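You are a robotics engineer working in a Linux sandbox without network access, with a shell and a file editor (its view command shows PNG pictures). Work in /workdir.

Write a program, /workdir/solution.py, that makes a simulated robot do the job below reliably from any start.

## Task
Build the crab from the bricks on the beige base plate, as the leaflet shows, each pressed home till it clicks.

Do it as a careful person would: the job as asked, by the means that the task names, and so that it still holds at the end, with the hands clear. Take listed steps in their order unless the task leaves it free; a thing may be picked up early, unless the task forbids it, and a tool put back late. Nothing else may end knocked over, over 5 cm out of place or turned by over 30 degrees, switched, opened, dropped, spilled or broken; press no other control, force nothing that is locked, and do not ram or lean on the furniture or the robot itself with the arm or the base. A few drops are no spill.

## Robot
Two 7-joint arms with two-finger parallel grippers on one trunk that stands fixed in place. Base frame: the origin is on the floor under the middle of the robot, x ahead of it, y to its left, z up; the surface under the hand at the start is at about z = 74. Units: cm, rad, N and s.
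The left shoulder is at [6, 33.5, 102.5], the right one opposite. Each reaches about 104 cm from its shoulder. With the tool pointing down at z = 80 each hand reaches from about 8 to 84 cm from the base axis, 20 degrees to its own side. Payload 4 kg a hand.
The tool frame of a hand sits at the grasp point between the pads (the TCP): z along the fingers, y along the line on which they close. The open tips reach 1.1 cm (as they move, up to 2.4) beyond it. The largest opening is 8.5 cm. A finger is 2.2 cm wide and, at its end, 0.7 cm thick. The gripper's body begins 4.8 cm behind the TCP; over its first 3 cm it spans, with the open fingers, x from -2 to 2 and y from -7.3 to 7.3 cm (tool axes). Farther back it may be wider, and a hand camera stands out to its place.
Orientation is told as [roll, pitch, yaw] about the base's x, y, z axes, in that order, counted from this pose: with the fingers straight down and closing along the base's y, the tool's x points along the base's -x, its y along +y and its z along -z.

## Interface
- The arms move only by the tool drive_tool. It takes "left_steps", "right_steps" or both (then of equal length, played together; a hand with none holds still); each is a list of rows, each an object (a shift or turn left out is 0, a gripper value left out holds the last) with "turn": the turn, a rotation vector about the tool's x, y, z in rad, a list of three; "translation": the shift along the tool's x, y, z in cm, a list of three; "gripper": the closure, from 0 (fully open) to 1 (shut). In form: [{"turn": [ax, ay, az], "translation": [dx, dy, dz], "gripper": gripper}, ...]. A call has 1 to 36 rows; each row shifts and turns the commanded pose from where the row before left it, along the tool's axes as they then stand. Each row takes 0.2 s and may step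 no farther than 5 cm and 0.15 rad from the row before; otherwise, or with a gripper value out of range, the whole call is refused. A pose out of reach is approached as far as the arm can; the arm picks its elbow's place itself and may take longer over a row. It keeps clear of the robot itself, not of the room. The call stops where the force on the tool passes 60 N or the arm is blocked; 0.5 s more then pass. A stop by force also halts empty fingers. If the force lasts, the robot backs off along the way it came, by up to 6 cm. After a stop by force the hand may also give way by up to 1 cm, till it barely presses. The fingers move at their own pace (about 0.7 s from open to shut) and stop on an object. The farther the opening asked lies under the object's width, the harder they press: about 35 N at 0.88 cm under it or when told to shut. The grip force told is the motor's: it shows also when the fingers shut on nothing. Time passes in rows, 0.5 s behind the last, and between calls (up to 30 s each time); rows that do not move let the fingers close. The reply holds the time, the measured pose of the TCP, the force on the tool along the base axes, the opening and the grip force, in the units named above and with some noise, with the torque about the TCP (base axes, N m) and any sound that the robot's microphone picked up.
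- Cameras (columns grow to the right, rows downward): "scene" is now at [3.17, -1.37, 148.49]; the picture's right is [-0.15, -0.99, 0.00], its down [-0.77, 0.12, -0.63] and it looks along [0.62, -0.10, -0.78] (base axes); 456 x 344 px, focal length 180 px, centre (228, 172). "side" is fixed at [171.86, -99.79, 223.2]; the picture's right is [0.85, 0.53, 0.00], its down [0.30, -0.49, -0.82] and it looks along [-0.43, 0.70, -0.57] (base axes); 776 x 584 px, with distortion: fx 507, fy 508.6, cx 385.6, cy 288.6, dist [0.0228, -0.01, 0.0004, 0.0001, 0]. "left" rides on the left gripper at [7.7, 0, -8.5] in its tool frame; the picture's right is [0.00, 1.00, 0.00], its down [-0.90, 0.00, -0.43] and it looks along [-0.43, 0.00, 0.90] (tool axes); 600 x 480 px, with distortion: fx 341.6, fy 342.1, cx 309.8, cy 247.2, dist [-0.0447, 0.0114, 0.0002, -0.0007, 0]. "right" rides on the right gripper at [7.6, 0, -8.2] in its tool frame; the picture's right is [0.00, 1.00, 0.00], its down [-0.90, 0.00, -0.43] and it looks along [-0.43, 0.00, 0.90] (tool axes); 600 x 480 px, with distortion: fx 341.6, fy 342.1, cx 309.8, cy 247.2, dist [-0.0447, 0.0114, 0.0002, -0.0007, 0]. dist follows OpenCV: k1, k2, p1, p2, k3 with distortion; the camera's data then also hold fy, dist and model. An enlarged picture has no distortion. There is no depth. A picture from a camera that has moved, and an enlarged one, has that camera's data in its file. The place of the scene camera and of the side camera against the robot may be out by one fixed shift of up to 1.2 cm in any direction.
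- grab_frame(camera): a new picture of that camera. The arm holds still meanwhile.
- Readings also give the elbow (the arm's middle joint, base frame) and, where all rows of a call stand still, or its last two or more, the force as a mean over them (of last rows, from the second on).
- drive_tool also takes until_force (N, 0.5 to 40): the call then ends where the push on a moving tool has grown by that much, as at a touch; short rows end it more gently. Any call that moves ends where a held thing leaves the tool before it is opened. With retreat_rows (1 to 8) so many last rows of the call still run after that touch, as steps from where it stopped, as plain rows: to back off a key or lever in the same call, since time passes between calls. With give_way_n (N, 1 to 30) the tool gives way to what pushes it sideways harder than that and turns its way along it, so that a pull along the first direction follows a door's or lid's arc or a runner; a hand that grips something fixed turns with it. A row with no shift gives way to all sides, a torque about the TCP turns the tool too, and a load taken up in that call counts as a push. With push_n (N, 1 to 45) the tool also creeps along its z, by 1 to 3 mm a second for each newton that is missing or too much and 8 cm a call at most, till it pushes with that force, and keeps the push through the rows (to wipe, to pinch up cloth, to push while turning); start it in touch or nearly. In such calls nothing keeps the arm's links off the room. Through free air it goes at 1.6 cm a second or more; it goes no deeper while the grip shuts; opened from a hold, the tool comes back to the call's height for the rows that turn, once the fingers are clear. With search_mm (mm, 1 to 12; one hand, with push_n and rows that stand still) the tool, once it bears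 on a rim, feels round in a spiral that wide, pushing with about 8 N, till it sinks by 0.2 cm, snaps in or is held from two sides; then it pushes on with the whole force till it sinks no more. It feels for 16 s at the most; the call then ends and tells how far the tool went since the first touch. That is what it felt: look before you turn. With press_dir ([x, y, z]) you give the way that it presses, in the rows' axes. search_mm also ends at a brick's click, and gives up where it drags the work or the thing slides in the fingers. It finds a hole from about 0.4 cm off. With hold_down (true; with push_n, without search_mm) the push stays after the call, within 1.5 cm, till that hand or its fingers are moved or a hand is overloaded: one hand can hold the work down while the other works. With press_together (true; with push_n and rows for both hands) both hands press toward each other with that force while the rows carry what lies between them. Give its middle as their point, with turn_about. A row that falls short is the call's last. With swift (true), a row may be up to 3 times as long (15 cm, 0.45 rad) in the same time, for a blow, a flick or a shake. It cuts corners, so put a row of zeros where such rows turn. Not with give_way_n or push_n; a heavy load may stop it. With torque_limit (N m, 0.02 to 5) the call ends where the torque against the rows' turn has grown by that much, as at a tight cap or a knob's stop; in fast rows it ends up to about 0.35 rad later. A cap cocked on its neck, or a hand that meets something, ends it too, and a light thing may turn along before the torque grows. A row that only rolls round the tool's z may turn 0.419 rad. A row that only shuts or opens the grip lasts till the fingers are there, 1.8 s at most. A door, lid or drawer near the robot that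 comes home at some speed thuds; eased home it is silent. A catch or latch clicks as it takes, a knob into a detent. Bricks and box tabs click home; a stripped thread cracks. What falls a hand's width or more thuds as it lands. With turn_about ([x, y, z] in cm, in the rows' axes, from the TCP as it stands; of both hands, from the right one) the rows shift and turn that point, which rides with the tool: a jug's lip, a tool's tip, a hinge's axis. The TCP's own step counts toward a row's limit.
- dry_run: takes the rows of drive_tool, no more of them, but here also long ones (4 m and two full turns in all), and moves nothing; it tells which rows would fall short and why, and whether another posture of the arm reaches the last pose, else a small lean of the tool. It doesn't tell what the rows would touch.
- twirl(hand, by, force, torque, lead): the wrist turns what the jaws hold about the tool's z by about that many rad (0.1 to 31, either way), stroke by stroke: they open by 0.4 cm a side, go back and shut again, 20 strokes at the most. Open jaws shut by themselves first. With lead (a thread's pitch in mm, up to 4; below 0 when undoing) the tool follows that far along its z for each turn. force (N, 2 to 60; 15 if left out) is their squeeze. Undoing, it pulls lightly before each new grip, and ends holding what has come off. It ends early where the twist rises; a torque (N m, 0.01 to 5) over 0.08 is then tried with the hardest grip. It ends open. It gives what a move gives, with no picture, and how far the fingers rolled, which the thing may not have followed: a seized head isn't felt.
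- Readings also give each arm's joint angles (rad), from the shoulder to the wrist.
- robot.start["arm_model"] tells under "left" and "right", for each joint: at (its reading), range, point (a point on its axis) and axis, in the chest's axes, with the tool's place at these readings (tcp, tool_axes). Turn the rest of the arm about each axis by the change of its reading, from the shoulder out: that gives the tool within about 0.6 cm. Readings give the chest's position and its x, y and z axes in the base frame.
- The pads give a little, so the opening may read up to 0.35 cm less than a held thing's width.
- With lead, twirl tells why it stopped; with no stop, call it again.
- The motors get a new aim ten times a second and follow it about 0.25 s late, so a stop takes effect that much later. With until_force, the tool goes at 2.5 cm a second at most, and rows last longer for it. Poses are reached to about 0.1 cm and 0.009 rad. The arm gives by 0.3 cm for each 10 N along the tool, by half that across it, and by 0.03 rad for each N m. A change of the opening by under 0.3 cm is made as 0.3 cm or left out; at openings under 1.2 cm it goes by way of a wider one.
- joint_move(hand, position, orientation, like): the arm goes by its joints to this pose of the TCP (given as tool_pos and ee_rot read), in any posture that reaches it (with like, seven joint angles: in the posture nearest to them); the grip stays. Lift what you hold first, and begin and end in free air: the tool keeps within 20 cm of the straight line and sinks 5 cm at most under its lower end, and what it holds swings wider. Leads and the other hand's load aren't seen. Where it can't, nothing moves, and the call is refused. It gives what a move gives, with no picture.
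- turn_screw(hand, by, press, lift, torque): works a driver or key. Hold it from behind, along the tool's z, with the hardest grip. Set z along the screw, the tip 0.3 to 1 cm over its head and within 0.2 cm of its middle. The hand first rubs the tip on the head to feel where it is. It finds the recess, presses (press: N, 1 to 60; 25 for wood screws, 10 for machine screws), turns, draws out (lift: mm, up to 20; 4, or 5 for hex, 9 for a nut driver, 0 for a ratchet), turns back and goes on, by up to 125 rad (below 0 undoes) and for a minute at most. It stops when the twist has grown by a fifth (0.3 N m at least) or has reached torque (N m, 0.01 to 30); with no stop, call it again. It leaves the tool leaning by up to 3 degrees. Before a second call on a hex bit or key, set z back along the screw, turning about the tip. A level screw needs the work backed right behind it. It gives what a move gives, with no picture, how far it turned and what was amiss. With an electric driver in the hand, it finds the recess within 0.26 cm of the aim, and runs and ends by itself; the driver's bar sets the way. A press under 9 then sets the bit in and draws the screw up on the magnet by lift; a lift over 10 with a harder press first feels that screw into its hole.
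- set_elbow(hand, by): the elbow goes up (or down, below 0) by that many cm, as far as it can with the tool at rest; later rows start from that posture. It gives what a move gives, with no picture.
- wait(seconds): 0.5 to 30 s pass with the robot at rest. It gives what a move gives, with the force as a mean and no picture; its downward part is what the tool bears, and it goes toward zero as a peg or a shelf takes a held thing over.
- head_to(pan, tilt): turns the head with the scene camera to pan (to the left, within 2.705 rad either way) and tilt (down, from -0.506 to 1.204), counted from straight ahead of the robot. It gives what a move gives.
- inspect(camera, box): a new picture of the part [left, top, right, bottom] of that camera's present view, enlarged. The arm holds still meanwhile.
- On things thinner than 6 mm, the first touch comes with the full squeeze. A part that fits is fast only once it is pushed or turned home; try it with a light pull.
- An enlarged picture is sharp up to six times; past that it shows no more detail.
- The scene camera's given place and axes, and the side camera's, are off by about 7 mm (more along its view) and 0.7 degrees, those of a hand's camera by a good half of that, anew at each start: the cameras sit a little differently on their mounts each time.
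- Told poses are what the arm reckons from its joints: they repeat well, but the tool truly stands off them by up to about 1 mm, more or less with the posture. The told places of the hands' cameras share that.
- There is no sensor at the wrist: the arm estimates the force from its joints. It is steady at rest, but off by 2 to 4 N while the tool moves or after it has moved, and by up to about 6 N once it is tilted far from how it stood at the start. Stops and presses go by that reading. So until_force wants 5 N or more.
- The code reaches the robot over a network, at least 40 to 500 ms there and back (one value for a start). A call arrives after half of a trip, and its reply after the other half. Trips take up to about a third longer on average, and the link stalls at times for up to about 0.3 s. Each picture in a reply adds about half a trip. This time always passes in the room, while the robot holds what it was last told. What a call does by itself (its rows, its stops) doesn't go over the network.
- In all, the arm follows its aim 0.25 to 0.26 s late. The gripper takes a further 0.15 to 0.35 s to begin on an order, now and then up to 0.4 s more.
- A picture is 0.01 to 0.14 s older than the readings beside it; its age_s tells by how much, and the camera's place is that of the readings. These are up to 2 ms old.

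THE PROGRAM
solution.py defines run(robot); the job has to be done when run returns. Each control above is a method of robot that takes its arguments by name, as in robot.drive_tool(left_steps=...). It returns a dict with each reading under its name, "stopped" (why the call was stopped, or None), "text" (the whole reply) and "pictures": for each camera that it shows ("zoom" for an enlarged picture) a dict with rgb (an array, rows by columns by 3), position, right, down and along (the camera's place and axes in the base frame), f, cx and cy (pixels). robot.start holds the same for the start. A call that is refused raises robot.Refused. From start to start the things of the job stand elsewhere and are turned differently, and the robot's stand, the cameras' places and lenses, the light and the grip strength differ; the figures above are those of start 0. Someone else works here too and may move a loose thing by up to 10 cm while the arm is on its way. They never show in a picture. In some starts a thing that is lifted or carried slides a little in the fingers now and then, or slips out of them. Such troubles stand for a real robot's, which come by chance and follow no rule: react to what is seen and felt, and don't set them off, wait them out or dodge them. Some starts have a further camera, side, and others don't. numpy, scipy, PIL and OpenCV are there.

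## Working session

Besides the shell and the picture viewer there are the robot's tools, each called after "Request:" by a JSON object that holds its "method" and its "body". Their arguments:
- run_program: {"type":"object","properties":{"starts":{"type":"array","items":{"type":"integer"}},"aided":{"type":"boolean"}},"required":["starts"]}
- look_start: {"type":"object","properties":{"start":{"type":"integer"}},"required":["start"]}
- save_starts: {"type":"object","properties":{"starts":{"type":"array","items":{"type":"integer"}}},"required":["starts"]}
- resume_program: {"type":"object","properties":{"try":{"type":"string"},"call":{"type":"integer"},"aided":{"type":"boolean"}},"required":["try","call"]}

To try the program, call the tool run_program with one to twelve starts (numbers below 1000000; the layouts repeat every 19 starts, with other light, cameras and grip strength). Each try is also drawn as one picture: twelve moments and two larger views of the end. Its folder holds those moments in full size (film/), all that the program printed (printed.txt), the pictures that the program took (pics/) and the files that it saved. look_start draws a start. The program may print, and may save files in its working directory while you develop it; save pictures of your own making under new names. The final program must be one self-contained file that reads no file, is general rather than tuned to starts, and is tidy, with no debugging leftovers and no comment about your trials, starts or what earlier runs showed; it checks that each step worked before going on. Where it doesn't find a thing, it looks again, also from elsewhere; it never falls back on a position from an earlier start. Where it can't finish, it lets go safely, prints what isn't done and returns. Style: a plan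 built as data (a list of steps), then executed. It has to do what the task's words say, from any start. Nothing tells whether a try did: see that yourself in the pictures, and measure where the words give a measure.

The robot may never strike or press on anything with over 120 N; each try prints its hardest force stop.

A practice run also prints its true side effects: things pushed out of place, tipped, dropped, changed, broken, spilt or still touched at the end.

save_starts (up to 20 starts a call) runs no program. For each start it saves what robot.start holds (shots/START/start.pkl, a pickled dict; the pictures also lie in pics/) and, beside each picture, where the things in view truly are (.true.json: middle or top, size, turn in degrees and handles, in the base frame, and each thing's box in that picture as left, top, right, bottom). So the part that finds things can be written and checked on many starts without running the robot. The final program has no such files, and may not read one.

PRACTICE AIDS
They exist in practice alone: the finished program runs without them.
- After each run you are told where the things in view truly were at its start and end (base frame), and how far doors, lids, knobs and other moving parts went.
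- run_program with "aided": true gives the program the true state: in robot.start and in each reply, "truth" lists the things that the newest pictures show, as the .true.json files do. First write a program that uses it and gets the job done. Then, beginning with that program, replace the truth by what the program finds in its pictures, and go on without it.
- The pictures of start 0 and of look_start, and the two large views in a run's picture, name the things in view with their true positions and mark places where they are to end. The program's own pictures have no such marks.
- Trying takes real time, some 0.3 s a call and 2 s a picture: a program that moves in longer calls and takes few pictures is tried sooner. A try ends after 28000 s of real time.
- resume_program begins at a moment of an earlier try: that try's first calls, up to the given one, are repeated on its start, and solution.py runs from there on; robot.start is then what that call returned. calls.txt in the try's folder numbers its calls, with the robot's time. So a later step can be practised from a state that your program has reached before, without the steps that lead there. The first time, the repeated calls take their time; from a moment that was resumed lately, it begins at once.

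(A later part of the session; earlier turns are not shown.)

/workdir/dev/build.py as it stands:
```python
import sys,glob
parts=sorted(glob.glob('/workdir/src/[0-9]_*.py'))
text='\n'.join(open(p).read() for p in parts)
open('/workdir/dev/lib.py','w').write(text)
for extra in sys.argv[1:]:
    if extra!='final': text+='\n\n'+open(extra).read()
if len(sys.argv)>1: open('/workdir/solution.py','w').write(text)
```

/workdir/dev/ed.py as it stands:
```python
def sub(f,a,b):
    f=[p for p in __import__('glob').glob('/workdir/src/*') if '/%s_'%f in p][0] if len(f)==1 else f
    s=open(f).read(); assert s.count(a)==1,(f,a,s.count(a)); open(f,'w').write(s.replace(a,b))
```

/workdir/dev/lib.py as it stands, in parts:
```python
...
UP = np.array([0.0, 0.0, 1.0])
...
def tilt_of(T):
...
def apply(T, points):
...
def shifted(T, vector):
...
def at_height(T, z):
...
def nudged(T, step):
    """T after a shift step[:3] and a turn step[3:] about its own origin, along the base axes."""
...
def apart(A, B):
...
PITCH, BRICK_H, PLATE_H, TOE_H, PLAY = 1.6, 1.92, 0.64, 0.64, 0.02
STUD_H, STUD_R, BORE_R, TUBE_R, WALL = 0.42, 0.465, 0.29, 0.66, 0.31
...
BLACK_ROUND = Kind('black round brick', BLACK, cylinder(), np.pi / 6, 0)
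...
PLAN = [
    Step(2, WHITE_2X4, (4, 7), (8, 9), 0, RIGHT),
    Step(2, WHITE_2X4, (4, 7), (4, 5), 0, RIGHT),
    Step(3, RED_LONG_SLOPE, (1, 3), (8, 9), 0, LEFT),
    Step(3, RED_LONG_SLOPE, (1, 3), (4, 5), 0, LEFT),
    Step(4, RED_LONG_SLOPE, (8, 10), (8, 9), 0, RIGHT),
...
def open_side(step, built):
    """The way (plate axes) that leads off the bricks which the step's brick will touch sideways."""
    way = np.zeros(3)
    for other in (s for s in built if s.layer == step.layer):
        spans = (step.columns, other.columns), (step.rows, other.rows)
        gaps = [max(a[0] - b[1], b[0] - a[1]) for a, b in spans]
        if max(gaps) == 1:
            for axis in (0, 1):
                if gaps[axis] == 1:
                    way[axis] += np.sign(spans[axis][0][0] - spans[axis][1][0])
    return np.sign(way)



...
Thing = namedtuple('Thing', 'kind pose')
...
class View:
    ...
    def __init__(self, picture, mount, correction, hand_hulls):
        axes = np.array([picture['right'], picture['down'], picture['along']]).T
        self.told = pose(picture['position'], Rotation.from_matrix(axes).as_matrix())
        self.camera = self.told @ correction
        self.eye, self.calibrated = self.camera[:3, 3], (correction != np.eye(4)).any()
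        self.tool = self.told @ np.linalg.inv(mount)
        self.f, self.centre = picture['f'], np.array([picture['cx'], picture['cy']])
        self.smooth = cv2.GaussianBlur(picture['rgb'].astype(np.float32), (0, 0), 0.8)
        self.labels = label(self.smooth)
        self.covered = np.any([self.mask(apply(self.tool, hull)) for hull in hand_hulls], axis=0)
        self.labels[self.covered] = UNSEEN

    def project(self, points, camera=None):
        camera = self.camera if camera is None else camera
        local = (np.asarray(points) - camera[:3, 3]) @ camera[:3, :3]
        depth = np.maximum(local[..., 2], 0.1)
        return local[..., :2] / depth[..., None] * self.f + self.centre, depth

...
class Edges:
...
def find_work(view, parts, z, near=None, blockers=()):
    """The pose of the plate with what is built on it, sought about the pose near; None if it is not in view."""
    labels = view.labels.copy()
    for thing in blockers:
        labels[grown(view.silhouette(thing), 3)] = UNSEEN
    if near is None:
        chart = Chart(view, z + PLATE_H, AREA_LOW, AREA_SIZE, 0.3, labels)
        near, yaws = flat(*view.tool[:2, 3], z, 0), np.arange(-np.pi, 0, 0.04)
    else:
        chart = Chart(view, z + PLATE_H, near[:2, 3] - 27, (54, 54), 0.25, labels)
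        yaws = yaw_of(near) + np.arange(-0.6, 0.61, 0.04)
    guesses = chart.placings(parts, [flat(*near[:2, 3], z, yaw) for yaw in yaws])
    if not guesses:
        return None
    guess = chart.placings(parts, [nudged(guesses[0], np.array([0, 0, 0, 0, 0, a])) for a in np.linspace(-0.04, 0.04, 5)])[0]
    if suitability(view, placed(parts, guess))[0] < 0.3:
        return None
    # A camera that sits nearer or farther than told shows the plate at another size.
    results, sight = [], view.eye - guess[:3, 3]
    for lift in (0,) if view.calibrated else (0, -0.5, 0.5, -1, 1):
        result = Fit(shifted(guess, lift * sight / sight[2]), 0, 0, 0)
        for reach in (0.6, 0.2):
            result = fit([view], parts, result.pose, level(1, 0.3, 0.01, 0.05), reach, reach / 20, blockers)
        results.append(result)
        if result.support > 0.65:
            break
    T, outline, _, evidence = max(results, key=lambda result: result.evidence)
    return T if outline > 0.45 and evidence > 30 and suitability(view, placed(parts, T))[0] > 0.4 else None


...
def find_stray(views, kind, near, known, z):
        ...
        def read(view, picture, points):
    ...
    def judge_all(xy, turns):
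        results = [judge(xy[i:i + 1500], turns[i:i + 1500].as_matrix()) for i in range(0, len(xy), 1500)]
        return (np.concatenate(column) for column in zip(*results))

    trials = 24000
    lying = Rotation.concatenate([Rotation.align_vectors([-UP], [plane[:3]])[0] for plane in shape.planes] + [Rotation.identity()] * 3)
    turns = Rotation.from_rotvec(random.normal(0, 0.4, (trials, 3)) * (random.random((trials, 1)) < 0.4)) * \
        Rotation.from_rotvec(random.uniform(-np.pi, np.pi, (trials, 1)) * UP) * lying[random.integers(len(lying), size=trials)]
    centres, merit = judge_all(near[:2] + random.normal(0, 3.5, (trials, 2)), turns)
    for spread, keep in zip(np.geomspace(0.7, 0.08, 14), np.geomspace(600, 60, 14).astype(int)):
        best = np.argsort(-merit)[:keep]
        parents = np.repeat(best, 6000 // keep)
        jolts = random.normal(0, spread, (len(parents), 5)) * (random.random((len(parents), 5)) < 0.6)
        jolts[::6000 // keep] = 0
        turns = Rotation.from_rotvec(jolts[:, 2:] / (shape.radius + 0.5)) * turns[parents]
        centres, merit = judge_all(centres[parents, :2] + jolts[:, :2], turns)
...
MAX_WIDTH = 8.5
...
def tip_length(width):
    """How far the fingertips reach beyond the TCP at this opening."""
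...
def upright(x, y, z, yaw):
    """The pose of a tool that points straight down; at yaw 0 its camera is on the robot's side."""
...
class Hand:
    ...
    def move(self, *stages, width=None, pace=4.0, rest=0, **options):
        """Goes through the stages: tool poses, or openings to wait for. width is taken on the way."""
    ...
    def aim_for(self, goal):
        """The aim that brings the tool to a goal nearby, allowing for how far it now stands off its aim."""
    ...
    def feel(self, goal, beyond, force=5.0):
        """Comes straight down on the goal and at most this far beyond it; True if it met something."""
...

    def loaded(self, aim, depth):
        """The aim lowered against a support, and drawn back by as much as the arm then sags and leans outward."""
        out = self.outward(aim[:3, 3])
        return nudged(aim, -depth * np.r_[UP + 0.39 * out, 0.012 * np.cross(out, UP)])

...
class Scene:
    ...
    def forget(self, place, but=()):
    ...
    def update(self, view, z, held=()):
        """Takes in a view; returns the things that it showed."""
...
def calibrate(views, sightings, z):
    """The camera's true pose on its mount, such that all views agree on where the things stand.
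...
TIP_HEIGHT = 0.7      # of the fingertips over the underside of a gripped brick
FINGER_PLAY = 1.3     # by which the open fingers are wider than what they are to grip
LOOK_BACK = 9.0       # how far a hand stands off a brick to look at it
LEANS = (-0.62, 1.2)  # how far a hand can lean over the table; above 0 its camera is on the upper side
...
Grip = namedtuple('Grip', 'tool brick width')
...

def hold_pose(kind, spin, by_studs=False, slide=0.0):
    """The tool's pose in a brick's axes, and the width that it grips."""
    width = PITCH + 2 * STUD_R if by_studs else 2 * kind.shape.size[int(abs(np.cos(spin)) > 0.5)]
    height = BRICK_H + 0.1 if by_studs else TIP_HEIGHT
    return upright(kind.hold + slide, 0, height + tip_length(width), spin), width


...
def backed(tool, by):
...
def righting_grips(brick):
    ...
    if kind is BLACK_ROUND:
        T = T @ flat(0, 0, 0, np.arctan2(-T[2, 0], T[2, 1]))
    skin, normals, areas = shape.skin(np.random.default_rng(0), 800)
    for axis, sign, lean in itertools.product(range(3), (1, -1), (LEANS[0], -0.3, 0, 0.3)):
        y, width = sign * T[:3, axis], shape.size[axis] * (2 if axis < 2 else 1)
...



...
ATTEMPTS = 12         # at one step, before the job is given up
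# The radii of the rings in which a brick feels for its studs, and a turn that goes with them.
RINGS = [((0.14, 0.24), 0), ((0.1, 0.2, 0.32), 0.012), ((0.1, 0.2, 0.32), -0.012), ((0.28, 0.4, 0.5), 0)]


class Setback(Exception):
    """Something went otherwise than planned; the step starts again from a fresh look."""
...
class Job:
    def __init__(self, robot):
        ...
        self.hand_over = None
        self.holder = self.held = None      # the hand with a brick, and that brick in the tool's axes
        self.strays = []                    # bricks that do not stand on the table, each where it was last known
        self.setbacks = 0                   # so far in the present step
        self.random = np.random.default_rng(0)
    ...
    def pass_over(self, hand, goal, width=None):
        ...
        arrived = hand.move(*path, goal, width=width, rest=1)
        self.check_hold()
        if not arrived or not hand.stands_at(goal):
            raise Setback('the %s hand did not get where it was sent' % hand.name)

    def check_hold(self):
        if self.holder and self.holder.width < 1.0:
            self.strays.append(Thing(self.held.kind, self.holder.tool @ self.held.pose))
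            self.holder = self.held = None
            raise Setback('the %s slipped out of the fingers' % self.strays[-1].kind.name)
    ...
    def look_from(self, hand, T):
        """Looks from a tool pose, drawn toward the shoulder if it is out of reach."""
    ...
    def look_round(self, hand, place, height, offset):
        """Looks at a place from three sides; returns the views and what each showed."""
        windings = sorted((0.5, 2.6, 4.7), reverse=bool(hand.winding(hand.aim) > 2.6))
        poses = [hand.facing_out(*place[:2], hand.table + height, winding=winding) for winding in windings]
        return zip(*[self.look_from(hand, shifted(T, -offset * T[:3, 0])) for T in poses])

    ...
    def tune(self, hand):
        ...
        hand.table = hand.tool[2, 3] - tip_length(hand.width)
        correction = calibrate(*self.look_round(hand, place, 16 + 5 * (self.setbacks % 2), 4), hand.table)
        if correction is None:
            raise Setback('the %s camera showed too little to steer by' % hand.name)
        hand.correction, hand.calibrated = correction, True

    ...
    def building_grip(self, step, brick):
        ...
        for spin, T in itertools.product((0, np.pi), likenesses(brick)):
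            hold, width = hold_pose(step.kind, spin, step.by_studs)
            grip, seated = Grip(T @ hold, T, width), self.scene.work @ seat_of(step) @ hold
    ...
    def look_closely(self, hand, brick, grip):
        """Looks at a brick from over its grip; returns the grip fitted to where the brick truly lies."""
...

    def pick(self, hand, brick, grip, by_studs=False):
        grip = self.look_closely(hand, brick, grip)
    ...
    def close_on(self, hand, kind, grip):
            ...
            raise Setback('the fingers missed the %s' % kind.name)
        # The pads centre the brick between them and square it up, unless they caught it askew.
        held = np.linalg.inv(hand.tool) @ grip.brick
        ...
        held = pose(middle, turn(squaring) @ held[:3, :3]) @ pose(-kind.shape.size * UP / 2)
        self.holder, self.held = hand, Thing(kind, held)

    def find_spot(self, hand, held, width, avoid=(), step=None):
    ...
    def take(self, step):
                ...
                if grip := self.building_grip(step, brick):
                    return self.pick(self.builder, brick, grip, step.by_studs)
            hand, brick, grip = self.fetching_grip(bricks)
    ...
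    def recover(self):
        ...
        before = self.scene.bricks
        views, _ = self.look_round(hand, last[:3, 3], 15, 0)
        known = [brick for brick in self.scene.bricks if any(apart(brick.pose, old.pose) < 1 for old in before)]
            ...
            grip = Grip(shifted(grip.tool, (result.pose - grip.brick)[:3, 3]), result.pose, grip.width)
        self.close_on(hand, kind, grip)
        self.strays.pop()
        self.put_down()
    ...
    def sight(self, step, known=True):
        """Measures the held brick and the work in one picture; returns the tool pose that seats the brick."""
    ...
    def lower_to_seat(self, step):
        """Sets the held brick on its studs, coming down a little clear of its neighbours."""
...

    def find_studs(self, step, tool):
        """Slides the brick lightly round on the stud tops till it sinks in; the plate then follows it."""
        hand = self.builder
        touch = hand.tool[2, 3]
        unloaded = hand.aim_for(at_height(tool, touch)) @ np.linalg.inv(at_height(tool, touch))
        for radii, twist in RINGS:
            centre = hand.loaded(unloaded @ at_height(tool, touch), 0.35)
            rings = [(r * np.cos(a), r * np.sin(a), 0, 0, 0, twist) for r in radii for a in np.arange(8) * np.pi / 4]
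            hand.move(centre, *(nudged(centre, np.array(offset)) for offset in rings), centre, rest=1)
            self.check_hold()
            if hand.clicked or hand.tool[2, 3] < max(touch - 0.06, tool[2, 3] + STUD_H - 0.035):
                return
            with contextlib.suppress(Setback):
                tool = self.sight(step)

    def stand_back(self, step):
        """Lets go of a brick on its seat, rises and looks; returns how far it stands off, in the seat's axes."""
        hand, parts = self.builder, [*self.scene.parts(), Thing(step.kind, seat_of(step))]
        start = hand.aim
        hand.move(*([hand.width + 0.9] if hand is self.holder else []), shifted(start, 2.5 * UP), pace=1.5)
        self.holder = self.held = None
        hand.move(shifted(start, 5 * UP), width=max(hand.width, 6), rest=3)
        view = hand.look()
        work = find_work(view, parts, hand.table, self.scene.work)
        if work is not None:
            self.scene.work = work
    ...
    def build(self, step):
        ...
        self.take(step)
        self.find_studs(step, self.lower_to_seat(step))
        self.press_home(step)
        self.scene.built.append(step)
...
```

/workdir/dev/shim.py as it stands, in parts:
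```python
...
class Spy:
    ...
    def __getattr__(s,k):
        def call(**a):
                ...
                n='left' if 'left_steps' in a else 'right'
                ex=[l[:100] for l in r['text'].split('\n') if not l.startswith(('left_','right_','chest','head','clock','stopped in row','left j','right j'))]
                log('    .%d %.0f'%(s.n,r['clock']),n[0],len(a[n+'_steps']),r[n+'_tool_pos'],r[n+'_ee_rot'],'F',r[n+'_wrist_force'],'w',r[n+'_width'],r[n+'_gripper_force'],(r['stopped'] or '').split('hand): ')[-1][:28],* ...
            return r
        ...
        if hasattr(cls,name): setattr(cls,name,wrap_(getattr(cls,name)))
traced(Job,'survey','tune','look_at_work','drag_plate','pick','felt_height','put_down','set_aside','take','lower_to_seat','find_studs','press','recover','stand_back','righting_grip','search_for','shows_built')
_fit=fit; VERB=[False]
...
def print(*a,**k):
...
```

```bash
cd /workdir && grep -n -A1 "^ *44[12]\b" runs/021_start7/calls.txt | head; cp -r src dev/src_021; python - <<'E'
import sys; sys.path.insert(0,'dev')
from ed import sub
# calibration
sub('2',"(0, -0.5, 0.5, -1, 1):","(0, -0.5, 0.5, -1, 1, -1.5, 1.5):")
sub('2',"""        self.camera = self.told @ correction
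        self.eye, self.calibrated = self.camera[:3, 3], (correction != np.eye(4)).any()
""","""        self.correct(correction)
""")
sub('2',"""    def project(self, points, camera=None):
""","""    def correct(self, correction):
        self.camera = self.told @ correction
        self.eye, self.calibrated = self.camera[:3, 3], (correction != np.eye(4)).any()

    def project(self, points, camera=None):
""")
sub('6',"""        correction = calibrate(*self.look_round(hand, place, 16 + 5 * (self.setbacks % 2), 4), hand.table)
        if correction is None:
            raise Setback('the %s camera showed too little to steer by' % hand.name)
""","""        views = self.look_round(hand, place, 16 + 5 * (self.setbacks % 2), 4)
        for _ in range(2):
            correction = calibrate(views, [self.scene.update(view, hand.table) for view in views], hand.table)
            if correction is None:
                raise Setback('the %s camera showed too little to steer by' % hand.name)
            for view in views:
                view.correct(correction)
""")
sub('6','''"""Looks at a place from three sides; returns the views and what each showed."""''','''"""Views of a place from three sides."""''')
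sub('6',"return zip(*[self.look_from(hand, shifted(T, -offset * T[:3, 0])) for T in poses])","return [self.look_from(hand, shifted(T, -offset * T[:3, 0]))[0] for T in poses]")
sub('6',"views, _ = self.look_round(","views = self.look_round(")
# drops
sub('6',"""        self.holder = self.held = None      # the hand with a brick, and that brick in the tool's axes
""","""        self.holder = self.held = None      # the hand with a brick, and that brick in the tool's axes
        self.held_width = 0.0               # the opening at which it was gripped
""")
sub('6',"""        self.check_hold()
        if not arrived or""","""        self.check_hold(came_from=ends[0])
        if not arrived or""")
sub('6',"""    def check_hold(self):
        if self.holder and self.holder.width < 1.0:
            self.strays.append(Thing(self.held.kind, self.holder.tool @ self.held.pose))
""","""    def check_hold(self, came_from=None):
        \"\"\"Notes a brick that has left the fingers; it lies some way back, as the hand takes time to stop.\"\"\"
        hand = self.holder
        if hand and hand.width < self.held_width - 0.3:
            hand.move(0)
            self.held_width = hand.width
        if hand and hand.width < 1.0:
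            back = np.zeros(3) if came_from is None else (came_from - hand.tool)[:3, 3]
            back *= 6 / max(np.linalg.norm(back), 12)
            self.strays.append(Thing(self.held.kind, shifted(hand.tool @ self.held.pose, back)))
""")
sub('2',"random.normal(0, 3.5, (trials, 2))","random.normal(0, 4, (trials, 2))")
# stud grip
sub('5',"""def hold_pose(kind, spin, by_studs=False, slide=0.0):
    \"\"\"The tool's pose in a brick's axes, and the width that it grips.\"\"\"
    width = PITCH + 2 * STUD_R if by_studs else 2 * kind.shape.size[int(abs(np.cos(spin)) > 0.5)]
    height = BRICK_H + 0.1 if by_studs else TIP_HEIGHT
    return upright(kind.hold + slide, 0, height + tip_length(width), spin), width
""","""def hold_pose(kind, spin, slide=0.0):
    \"\"\"The tool's pose in a brick's axes, and the width that it grips.\"\"\"
    width = 2 * kind.shape.size[int(abs(np.cos(spin)) > 0.5)]
    return upright(kind.hold + slide, 0, TIP_HEIGHT + tip_length(width), spin), width
""")
sub('5',"LOOK_BACK = 9.0 ","STUD_SPAN = PITCH + 2 * STUD_R   # across two rows of studs\nLOOK_BACK = 9.0 ")
sub('5',"""    skin, normals, areas = shape.skin(np.random.default_rng(0), 800)
""","""    if not kind.hold and kind is not BLACK_ROUND and tilt_of(T) < 0.5:
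        for spin in (0, np.pi):
            yield 0.6, Grip(T @ upright(0, 0, BRICK_H + 0.05 + tip_length(STUD_SPAN), spin), T, STUD_SPAN)
    skin, normals, areas = shape.skin(np.random.default_rng(0), 800)
""")
sub('6',"hold_pose(step.kind, spin, step.by_studs)","hold_pose(step.kind, spin)")
s=open('src/6_job.py').read()
a=s.index("    def pick(self"); b=s.index("        # The pads centre the brick between them")
s=s[:a]+'''    def pick(self, hand, brick, grip):
        grip = self.look_closely(hand, brick, grip)
        self.reach_round(hand, brick.kind, grip)
        self.close_on(hand, brick.kind, grip)
        self.scene.forget(grip.brick)

    def shift_grip_to_studs(self):
        """Lets go of a brick's sides, which has left it centred, and sets the fingertips on its top beside the studs."""
        hand, kind, brick = self.holder, self.held.kind, self.holder.tool @ self.held.pose
        opening = STUD_SPAN + 0.42
        grip = Grip(at_height(hand.tool, brick[2, 3] + BRICK_H + tip_length(opening)), brick, STUD_SPAN)
        self.holder = self.held = None
        self.scene.bricks.append(Thing(kind, brick))
        hand.move(hand.width + 0.7, shifted(hand.aim_for(grip.tool), 1.1 * UP), opening, pace=1.5)
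        hand.feel(grip.tool, 0.7)
        if abs((hand.tool - grip.tool)[2, 3]) > 0.27:
            hand.move(backed(hand.aim, 3))
            raise Setback('the fingertips missed the top of the %s' % kind.name)
        self.close_on(hand, kind, grip)
        self.scene.forget(brick)

    def reach_round(self, hand, kind, grip):
        """Lowers the open fingers to either side of a brick."""
        opening = min(grip.width + FINGER_PLAY, MAX_WIDTH)
        over = 0.8 + tip_length(opening) - apply(np.linalg.inv(grip.tool) @ grip.brick, kind.shape.outer)[:, 2].min()
        hand.move(backed(grip.tool, over), width=opening, rest=2)
        aim = hand.aim_for(grip.tool)
        if not hand.move(backed(aim, over - 0.2), aim, pace=0.5, until_force=8):
            hand.move(backed(hand.aim, 4))
            raise Setback('the fingers met something beside the %s' % kind.name)

    def close_on(self, hand, kind, grip):
        hand.move(0)
        if not -0.45 < hand.width - grip.width < 0.5:
            hand.move(max(grip.width, hand.width) + FINGER_PLAY, backed(hand.aim, 4))
            raise Setback('the fingers missed the %s' % kind.name)
'''+s[b:]
a=s.index("    def find_studs(self"); b=s.index("    def stand_back(self")
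s=s[:a]+'''    def find_studs(self, step, tool):
        """Slides the brick lightly to and fro on the stud tops; True once it has sunk in or the plate follows it."""
        hand, touch = self.builder, self.builder.tool[2, 3]
        away = open_side(step, self.scene.built)
        away = self.scene.work[:3, :3] @ (away if away.any() else (1, 0, 0))
        for reach, count, twist, stop_aside in SWEEPS:
            centre = hand.loaded(at_height(tool, touch), 0.35, sag=0.15)
            path = [nudged(centre, np.r_[aside * away + along * (-1) ** i * np.cross(away, UP), 0, 0, twist])
                    for i, aside in enumerate(np.linspace(reach, -reach, count)) for along in (-reach / 3, reach / 3, reach)]
            if not hand.clicked:
                hand.move(centre, *path, shifted(centre, stop_aside * away), rest=1)
            self.check_hold()
            if hand.clicked or hand.tool[2, 3] < max(touch - 0.06, tool[2, 3] + STUD_H - 0.035):
                return True
            with contextlib.suppress(Setback):
                tool = self.sight(step)
        return apart(tool, hand.tool) < 0.25

    def seat(self, step):
        for _ in range(3):
            if self.find_studs(step, self.lower_to_seat(step)):
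                return
        raise Setback('the %s did not find its studs' % step.kind.name)

'''+s[b:]
open('src/6_job.py','w').write(s)
sub('6',"        self.holder, self.held = hand, Thing(kind, held)\n","        self.holder, self.held, self.held_width = hand, Thing(kind, held), hand.width\n")
sub('6',"return self.pick(self.builder, brick, grip, step.by_studs)","return self.pick(self.builder, brick, grip)")
sub('6',"        self.close_on(hand, kind, grip)\n        self.strays.pop()","        self.reach_round(hand, kind, grip)\n        self.close_on(hand, kind, grip)\n        self.strays.pop()")
sub('6',"        self.find_studs(step, self.lower_to_seat(step))\n        self.press_home","        if step.by_studs:\n            self.shift_grip_to_studs()\n        self.seat(step)\n        self.press_home")
sub('6',"""# The radii of the rings in which a brick feels for its studs, and a turn that goes with them.
RINGS = [((0.14, 0.24), 0), ((0.1, 0.2, 0.32), 0.012), ((0.1, 0.2, 0.32), -0.012), ((0.28, 0.4, 0.5), 0)]
""","""# How a brick feels for its studs: how far to each side, in how many lines, how much turned, and where it stops.
SWEEPS = [(0.28, 7, 0, 0), (0.38, 9, 0.012, 0), (0.38, 9, -0.012, 0.7)]
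""")
sub('3',"""    def loaded(self, aim, depth):""","""    def loaded(self, aim, depth, sag=0.39):""")
sub('3',"UP + 0.39 * out","UP + sag * out")
sub('1',"""        if max(gaps) == 1:
            for axis in (0, 1):
                if gaps[axis] == 1:
                    way[axis] += np.sign(spans[axis][0][0] - spans[axis][1][0])
    return np.sign(way)""","""        for axis in (0, 1):
            if gaps[axis] == 1 and gaps[1 - axis] < 1:
                way[axis] = np.sign(spans[axis][0][0] - spans[axis][1][0])
    return way""")
E
sed -i "s/'felt_height'/'shift_grip_to_studs'/" dev/shim.py
python - <<'E'
import sys; sys.path.insert(0,'/workdir/dev')
from ed import sub
sub('/workdir/dev/shim.py',"""ex=[l[:100] for l in r['text'].split('\\n') if not l.startswith(('left_','right_','chest','head','clock','stopped in row','left j','right j'))]""","""ex=[l[:100] for l in r['text'].split('\\n') if not l.startswith(('left_','right_','chest','head','clock','stopped in row','left j','right j'))]+([r['stopped'][:18]] if 'left the' in (r['stopped'] or '') else [])""")
E
python dev/build.py; python -c "
import sys; sys.path.insert(0,'dev')
from lib import *
print([open_side(s,PLAN[:i])[:2].tolist() for i,s in enumerate(PLAN)])"
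```

```text
441:441 825.7 s drive_tool
442:442 828.5 s drive_tool
443-443 831.6 s drive_tool
[[0.0, 0.0], [0.0, 0.0], [-1.0, 0.0], [-1.0, 0.0], [1.0, 0.0], [1.0, 0.0], [0.0, -1.0], [0.0, -1.0], [0.0, 0.0], [0.0, 0.0], [0.0, 0.0], [-1.0, 0.0], [1.0, 0.0], [0.0, 0.0], [-1.0, 0.0], [1.0, 0.0], [0.0, -1.0], [0.0, -1.0], [0.0, 0.0], [0.0, 0.0]]
```

```bash
cd /workdir; ls; ls dev; wc -l src/*
```

```text
dev
pics
runs
shots
solution.py
src
start0
L
Q
R
S
_hook.py
_resume.py
a.png
b.png
base.py
build.py
comp.py
comp2.py
data.py
det.py
draw.py
ed.py
layouts.py
leaflet.png
lib.py
mosaic.png
old_job.py
resume.sh
sheet.py
shim.py
src_021
t1.py
t10.py
t11.py
t12.py
t13.py
t14.py
t15.py
t16.py
t17.py
t2.py
t3.py
t4.py
t5.py
t6.py
t7.py
t8.py
t9.py
views.py
vis.py
  202 src/1_model.py
  427 src/2_vision.py
  157 src/3_hand.py
  149 src/4_scene.py
  105 src/5_grips.py
  624 src/6_job.py
 1664 total
```

```bash
cd /workdir; cat src/1_model.py
```

```text
"""Builds the brick crab on the beige base plate, step by step as the leaflet shows.

The hand cameras find the bricks by colour and measure them by fitting their edges. The arm
nearer to the plate builds; the other one fetches the bricks that the first cannot reach.
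Lengths are in cm, angles in rad, forces in N; a pose is a 4 x 4 matrix in the base frame.
"""
import contextlib
import itertools
from collections import namedtuple

import cv2
import numpy as np
from scipy.optimize import least_squares
from scipy.spatial import ConvexHull
from scipy.spatial.transform import Rotation

# ------------------------------------------------------------------ geometry

UP = np.array([0.0, 0.0, 1.0])


def pose(position=(0, 0, 0), rotation=np.eye(3)):
    T = np.eye(4)
    T[:3, :3], T[:3, 3] = rotation, position
    return T


def turn(vector):
    return Rotation.from_rotvec(vector).as_matrix()


def turn_vector(rotation):
    return Rotation.from_matrix(rotation).as_rotvec()


def flat(x, y, z, yaw):
    return pose((x, y, z), turn((0, 0, yaw)))


def yaw_of(T):
    return np.arctan2(T[1, 0], T[0, 0])


def tilt_of(T):
    return np.arccos(np.clip(T[2, 2], -1, 1))


def wrap(angle, period=2 * np.pi):
    return (angle + period / 2) % period - period / 2


def apply(T, points):
    return np.asarray(points) @ T[:3, :3].T + T[:3, 3]


def shifted(T, vector):
    return pose(T[:3, 3] + vector, T[:3, :3])


def at_height(T, z):
    return shifted(T, (z - T[2, 3]) * UP)


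def nudged(T, step):
    """T after a shift step[:3] and a turn step[3:] about its own origin, along the base axes."""
    return pose(T[:3, 3] + step[:3], turn(step[3:]) @ T[:3, :3])


def step_between(A, B):
    return np.r_[B[:3, 3] - A[:3, 3], turn_vector(B[:3, :3] @ A[:3, :3].T)]


def apart(A, B):
    return np.linalg.norm(A[:2, 3] - B[:2, 3])


# ------------------------------------------------------------------ the bricks

PITCH, BRICK_H, PLATE_H, TOE_H, PLAY = 1.6, 1.92, 0.64, 0.64, 0.02
STUD_H, STUD_R, BORE_R, TUBE_R, WALL = 0.42, 0.465, 0.29, 0.66, 0.31
OTHER, TABLE, RED, ORANGE, BEIGE, WHITE, BLACK, UNSEEN = range(8)


class Shape:
    """A convex body with hollow studs on top and tubes below, its origin in the middle of its underside."""

    def __init__(self, corners, studs, tubes=()):
        self.corners = np.array(corners, float)
        self.size = self.corners.max(axis=0) + STUD_H * UP
        self.radius = np.linalg.norm(self.corners[:, :2], axis=1).max()
        self.studs = np.array([(x, y, self.size[2]) for x, y in studs])
        ring = np.array([(np.cos(a), np.sin(a), 0) for a in np.arange(16) * np.pi / 8])
        self.outer = np.vstack([self.corners] + [stud + STUD_R * ring[::2] for stud in self.studs])
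        self.outer = self.outer[ConvexHull(self.outer).vertices]
        self.hull = hull = ConvexHull(self.corners)
        self.planes = np.unique(hull.equations.round(6), axis=0)
        # Samples along all edges: point, direction, and the normals of the two faces that meet.
        samples = []
        for i, face in enumerate(hull.simplices):
            for k, j in enumerate(hull.neighbors[i]):
                normals = hull.equations[[i, j], :3]
                if i < j and normals[0] @ normals[1] < 0.9999:
                    a, b = self.corners[np.delete(face, k)]
                    length = np.linalg.norm(b - a)
                    count = max(1, int(length / 0.15))
                    samples += [(a + (b - a) * (n + 0.5) / count, (b - a) / length, *normals) for n in range(count)]
        self.body_samples = len(samples)
        samples += [(point - WALL * (a + b + UP), tangent, -UP, -(a + b + UP)) for point, tangent, a, b in samples[::2]
                    if point[2] < 0.01 and abs(point @ tangent) < self.size @ abs(tangent) - WALL]
        circles = [(stud, UP, STUD_R, BORE_R) for stud in self.studs] + [((x, y, 0), -UP, TUBE_R, STUD_R) for x, y in tubes]
        samples += [(centre + radius * out, np.cross(UP, out), face, side * out)
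                    for centre, face, *radii in circles for radius, side in zip(radii, (1, -1)) for out in ring]
        self.points, self.tangents, self.face1, self.face2 = np.array(samples).transpose(1, 0, 2)

    def skin(self, random, count):
        """Points strewn over the body's faces, with their normals and the area that each stands for."""
        triangles = self.corners[self.hull.simplices]
        areas = np.linalg.norm(np.cross(*(triangles[:, 1:] - triangles[:, :1]).transpose(1, 0, 2)), axis=1) / 2
        faces = np.searchsorted(np.cumsum(areas), (np.arange(count) + 0.5) / count * areas.sum())
        points = (random.dirichlet((1, 1, 1), count)[..., None] * triangles[faces]).sum(axis=1)
        return points, self.hull.equations[faces, :3], np.full(count, areas.sum() / count)


def block(nx, ny, height=BRICK_H, sloped=False):
    """A brick of nx by ny studs; a sloped one falls toward +x and keeps one row of studs."""
    hx, hy = nx * PITCH / 2 - PLAY, ny * PITCH / 2 - PLAY
    top = [(PITCH - nx * PITCH / 2, height), (hx, TOE_H)] if sloped else [(hx, height)]
    side = [(-hx, 0), (-hx, height), *top, (hx, 0)]
    studs = [((i - (nx - 1) / 2) * PITCH, (j - (ny - 1) / 2) * PITCH)
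             for i in range(1 if sloped else nx) for j in range(ny)]
    tubes = [((i - nx / 2) * PITCH, (j - ny / 2) * PITCH) for i in range(1, nx) for j in range(1, ny) if height == BRICK_H]
    return Shape([(x, y, z) for x, z in side for y in (-hy, hy)], studs, tubes)


def cylinder():
    """A round brick, less what its rounded rims take off its contour."""
    r, angles = PITCH / 2 - 2 * PLAY, np.arange(64) * np.pi / 32
    return Shape([(r * np.cos(a), r * np.sin(a), z) for a in angles for z in (2 * PLAY, BRICK_H)], [(0, 0)])


# period: the least turn about z after which the brick looks the same; hold: where along x it is gripped.
Kind = namedtuple('Kind', 'name colour shape period hold')
PLATE = Kind('beige base plate', BEIGE, block(12, 10, PLATE_H), np.pi, 0)
HAND_OVER = Kind('place for handing over', TABLE, block(6, 6), np.pi, 0)
WHITE_2X4 = Kind('white 2x4 brick', WHITE, block(4, 2), np.pi, 0)
WHITE_2X2 = Kind('white 2x2 brick', WHITE, block(2, 2), np.pi / 2, 0)
ORANGE_2X4 = Kind('orange 2x4 brick', ORANGE, block(4, 2), np.pi, 0)
ORANGE_SLOPE = Kind('orange 2x2 sloped brick', ORANGE, block(2, 2, sloped=True), 2 * np.pi, -0.3)
RED_2X4 = Kind('red 2x4 brick', RED, block(4, 2), np.pi, 0)
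RED_2X6 = Kind('red 2x6 brick', RED, block(6, 2), np.pi, 0)
RED_LONG_SLOPE = Kind('red 2x3 sloped brick', RED, block(3, 2, sloped=True), 2 * np.pi, -0.6)
RED_WIDE_SLOPE = Kind('red 2x4 sloped brick', RED, block(2, 4, sloped=True), 2 * np.pi, -0.25)
BLACK_ROUND = Kind('black round brick', BLACK, cylinder(), np.pi / 6, 0)
KINDS = [WHITE_2X4, WHITE_2X2, ORANGE_2X4, ORANGE_SLOPE, RED_2X4, RED_2X6, RED_LONG_SLOPE, RED_WIDE_SLOPE, BLACK_ROUND]

# ------------------------------------------------------------------ the plan

# Columns count from the left and rows from the front of the leaflet's view from above. facing is
# the way a brick's x points. A brick that goes right beside a neighbour is held by its studs.
Step = namedtuple('Step', 'number kind columns rows layer facing by_studs', defaults=[False])
RIGHT, BACK, LEFT, FRONT = 0, np.pi / 2, np.pi, -np.pi / 2
PLAN = [
    Step(2, WHITE_2X4, (4, 7), (8, 9), 0, RIGHT),
    Step(2, WHITE_2X4, (4, 7), (4, 5), 0, RIGHT),
    Step(3, RED_LONG_SLOPE, (1, 3), (8, 9), 0, LEFT),
    Step(3, RED_LONG_SLOPE, (1, 3), (4, 5), 0, LEFT),
    Step(4, RED_LONG_SLOPE, (8, 10), (8, 9), 0, RIGHT),
    Step(4, RED_LONG_SLOPE, (8, 10), (4, 5), 0, RIGHT),
    Step(5, ORANGE_2X4, (2, 3), (0, 3), 0, BACK),
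    Step(5, ORANGE_2X4, (8, 9), (0, 3), 0, BACK),
    Step(6, ORANGE_SLOPE, (2, 3), (0, 1), 1, FRONT),
    Step(6, ORANGE_SLOPE, (8, 9), (0, 1), 1, FRONT),
    Step(7, RED_2X6, (5, 6), (4, 9), 1, BACK),
    Step(8, RED_2X6, (3, 4), (4, 9), 1, BACK, by_studs=True),
    Step(8, RED_2X6, (7, 8), (4, 9), 1, BACK, by_studs=True),
    Step(9, RED_2X4, (5, 6), (6, 9), 2, BACK),
    Step(10, RED_WIDE_SLOPE, (3, 4), (6, 9), 2, LEFT),
    Step(10, RED_WIDE_SLOPE, (7, 8), (6, 9), 2, RIGHT),
    Step(11, WHITE_2X2, (3, 4), (4, 5), 2, BACK),
    Step(11, WHITE_2X2, (7, 8), (4, 5), 2, BACK),
    Step(12, BLACK_ROUND, (4, 4), (4, 4), 3, BACK),
    Step(12, BLACK_ROUND, (7, 7), (4, 4), 3, BACK),
]


def seat_of(step):
    """The pose of a step's brick on the plate."""
    return flat((np.mean(step.columns) - 5.5) * PITCH, (np.mean(step.rows) - 4.5) * PITCH,
                PLATE_H + step.layer * BRICK_H, step.facing)


def open_side(step, built):
    """The way (plate axes) that leads off the bricks which the step's brick will touch sideways."""
    way = np.zeros(3)
    for other in (s for s in built if s.layer == step.layer):
        spans = (step.columns, other.columns), (step.rows, other.rows)
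        gaps = [max(a[0] - b[1], b[0] - a[1]) for a, b in spans]
        for axis in (0, 1):
            if gaps[axis] == 1 and gaps[1 - axis] < 1:
                way[axis] = np.sign(spans[axis][0][0] - spans[axis][1][0])
    return way
```

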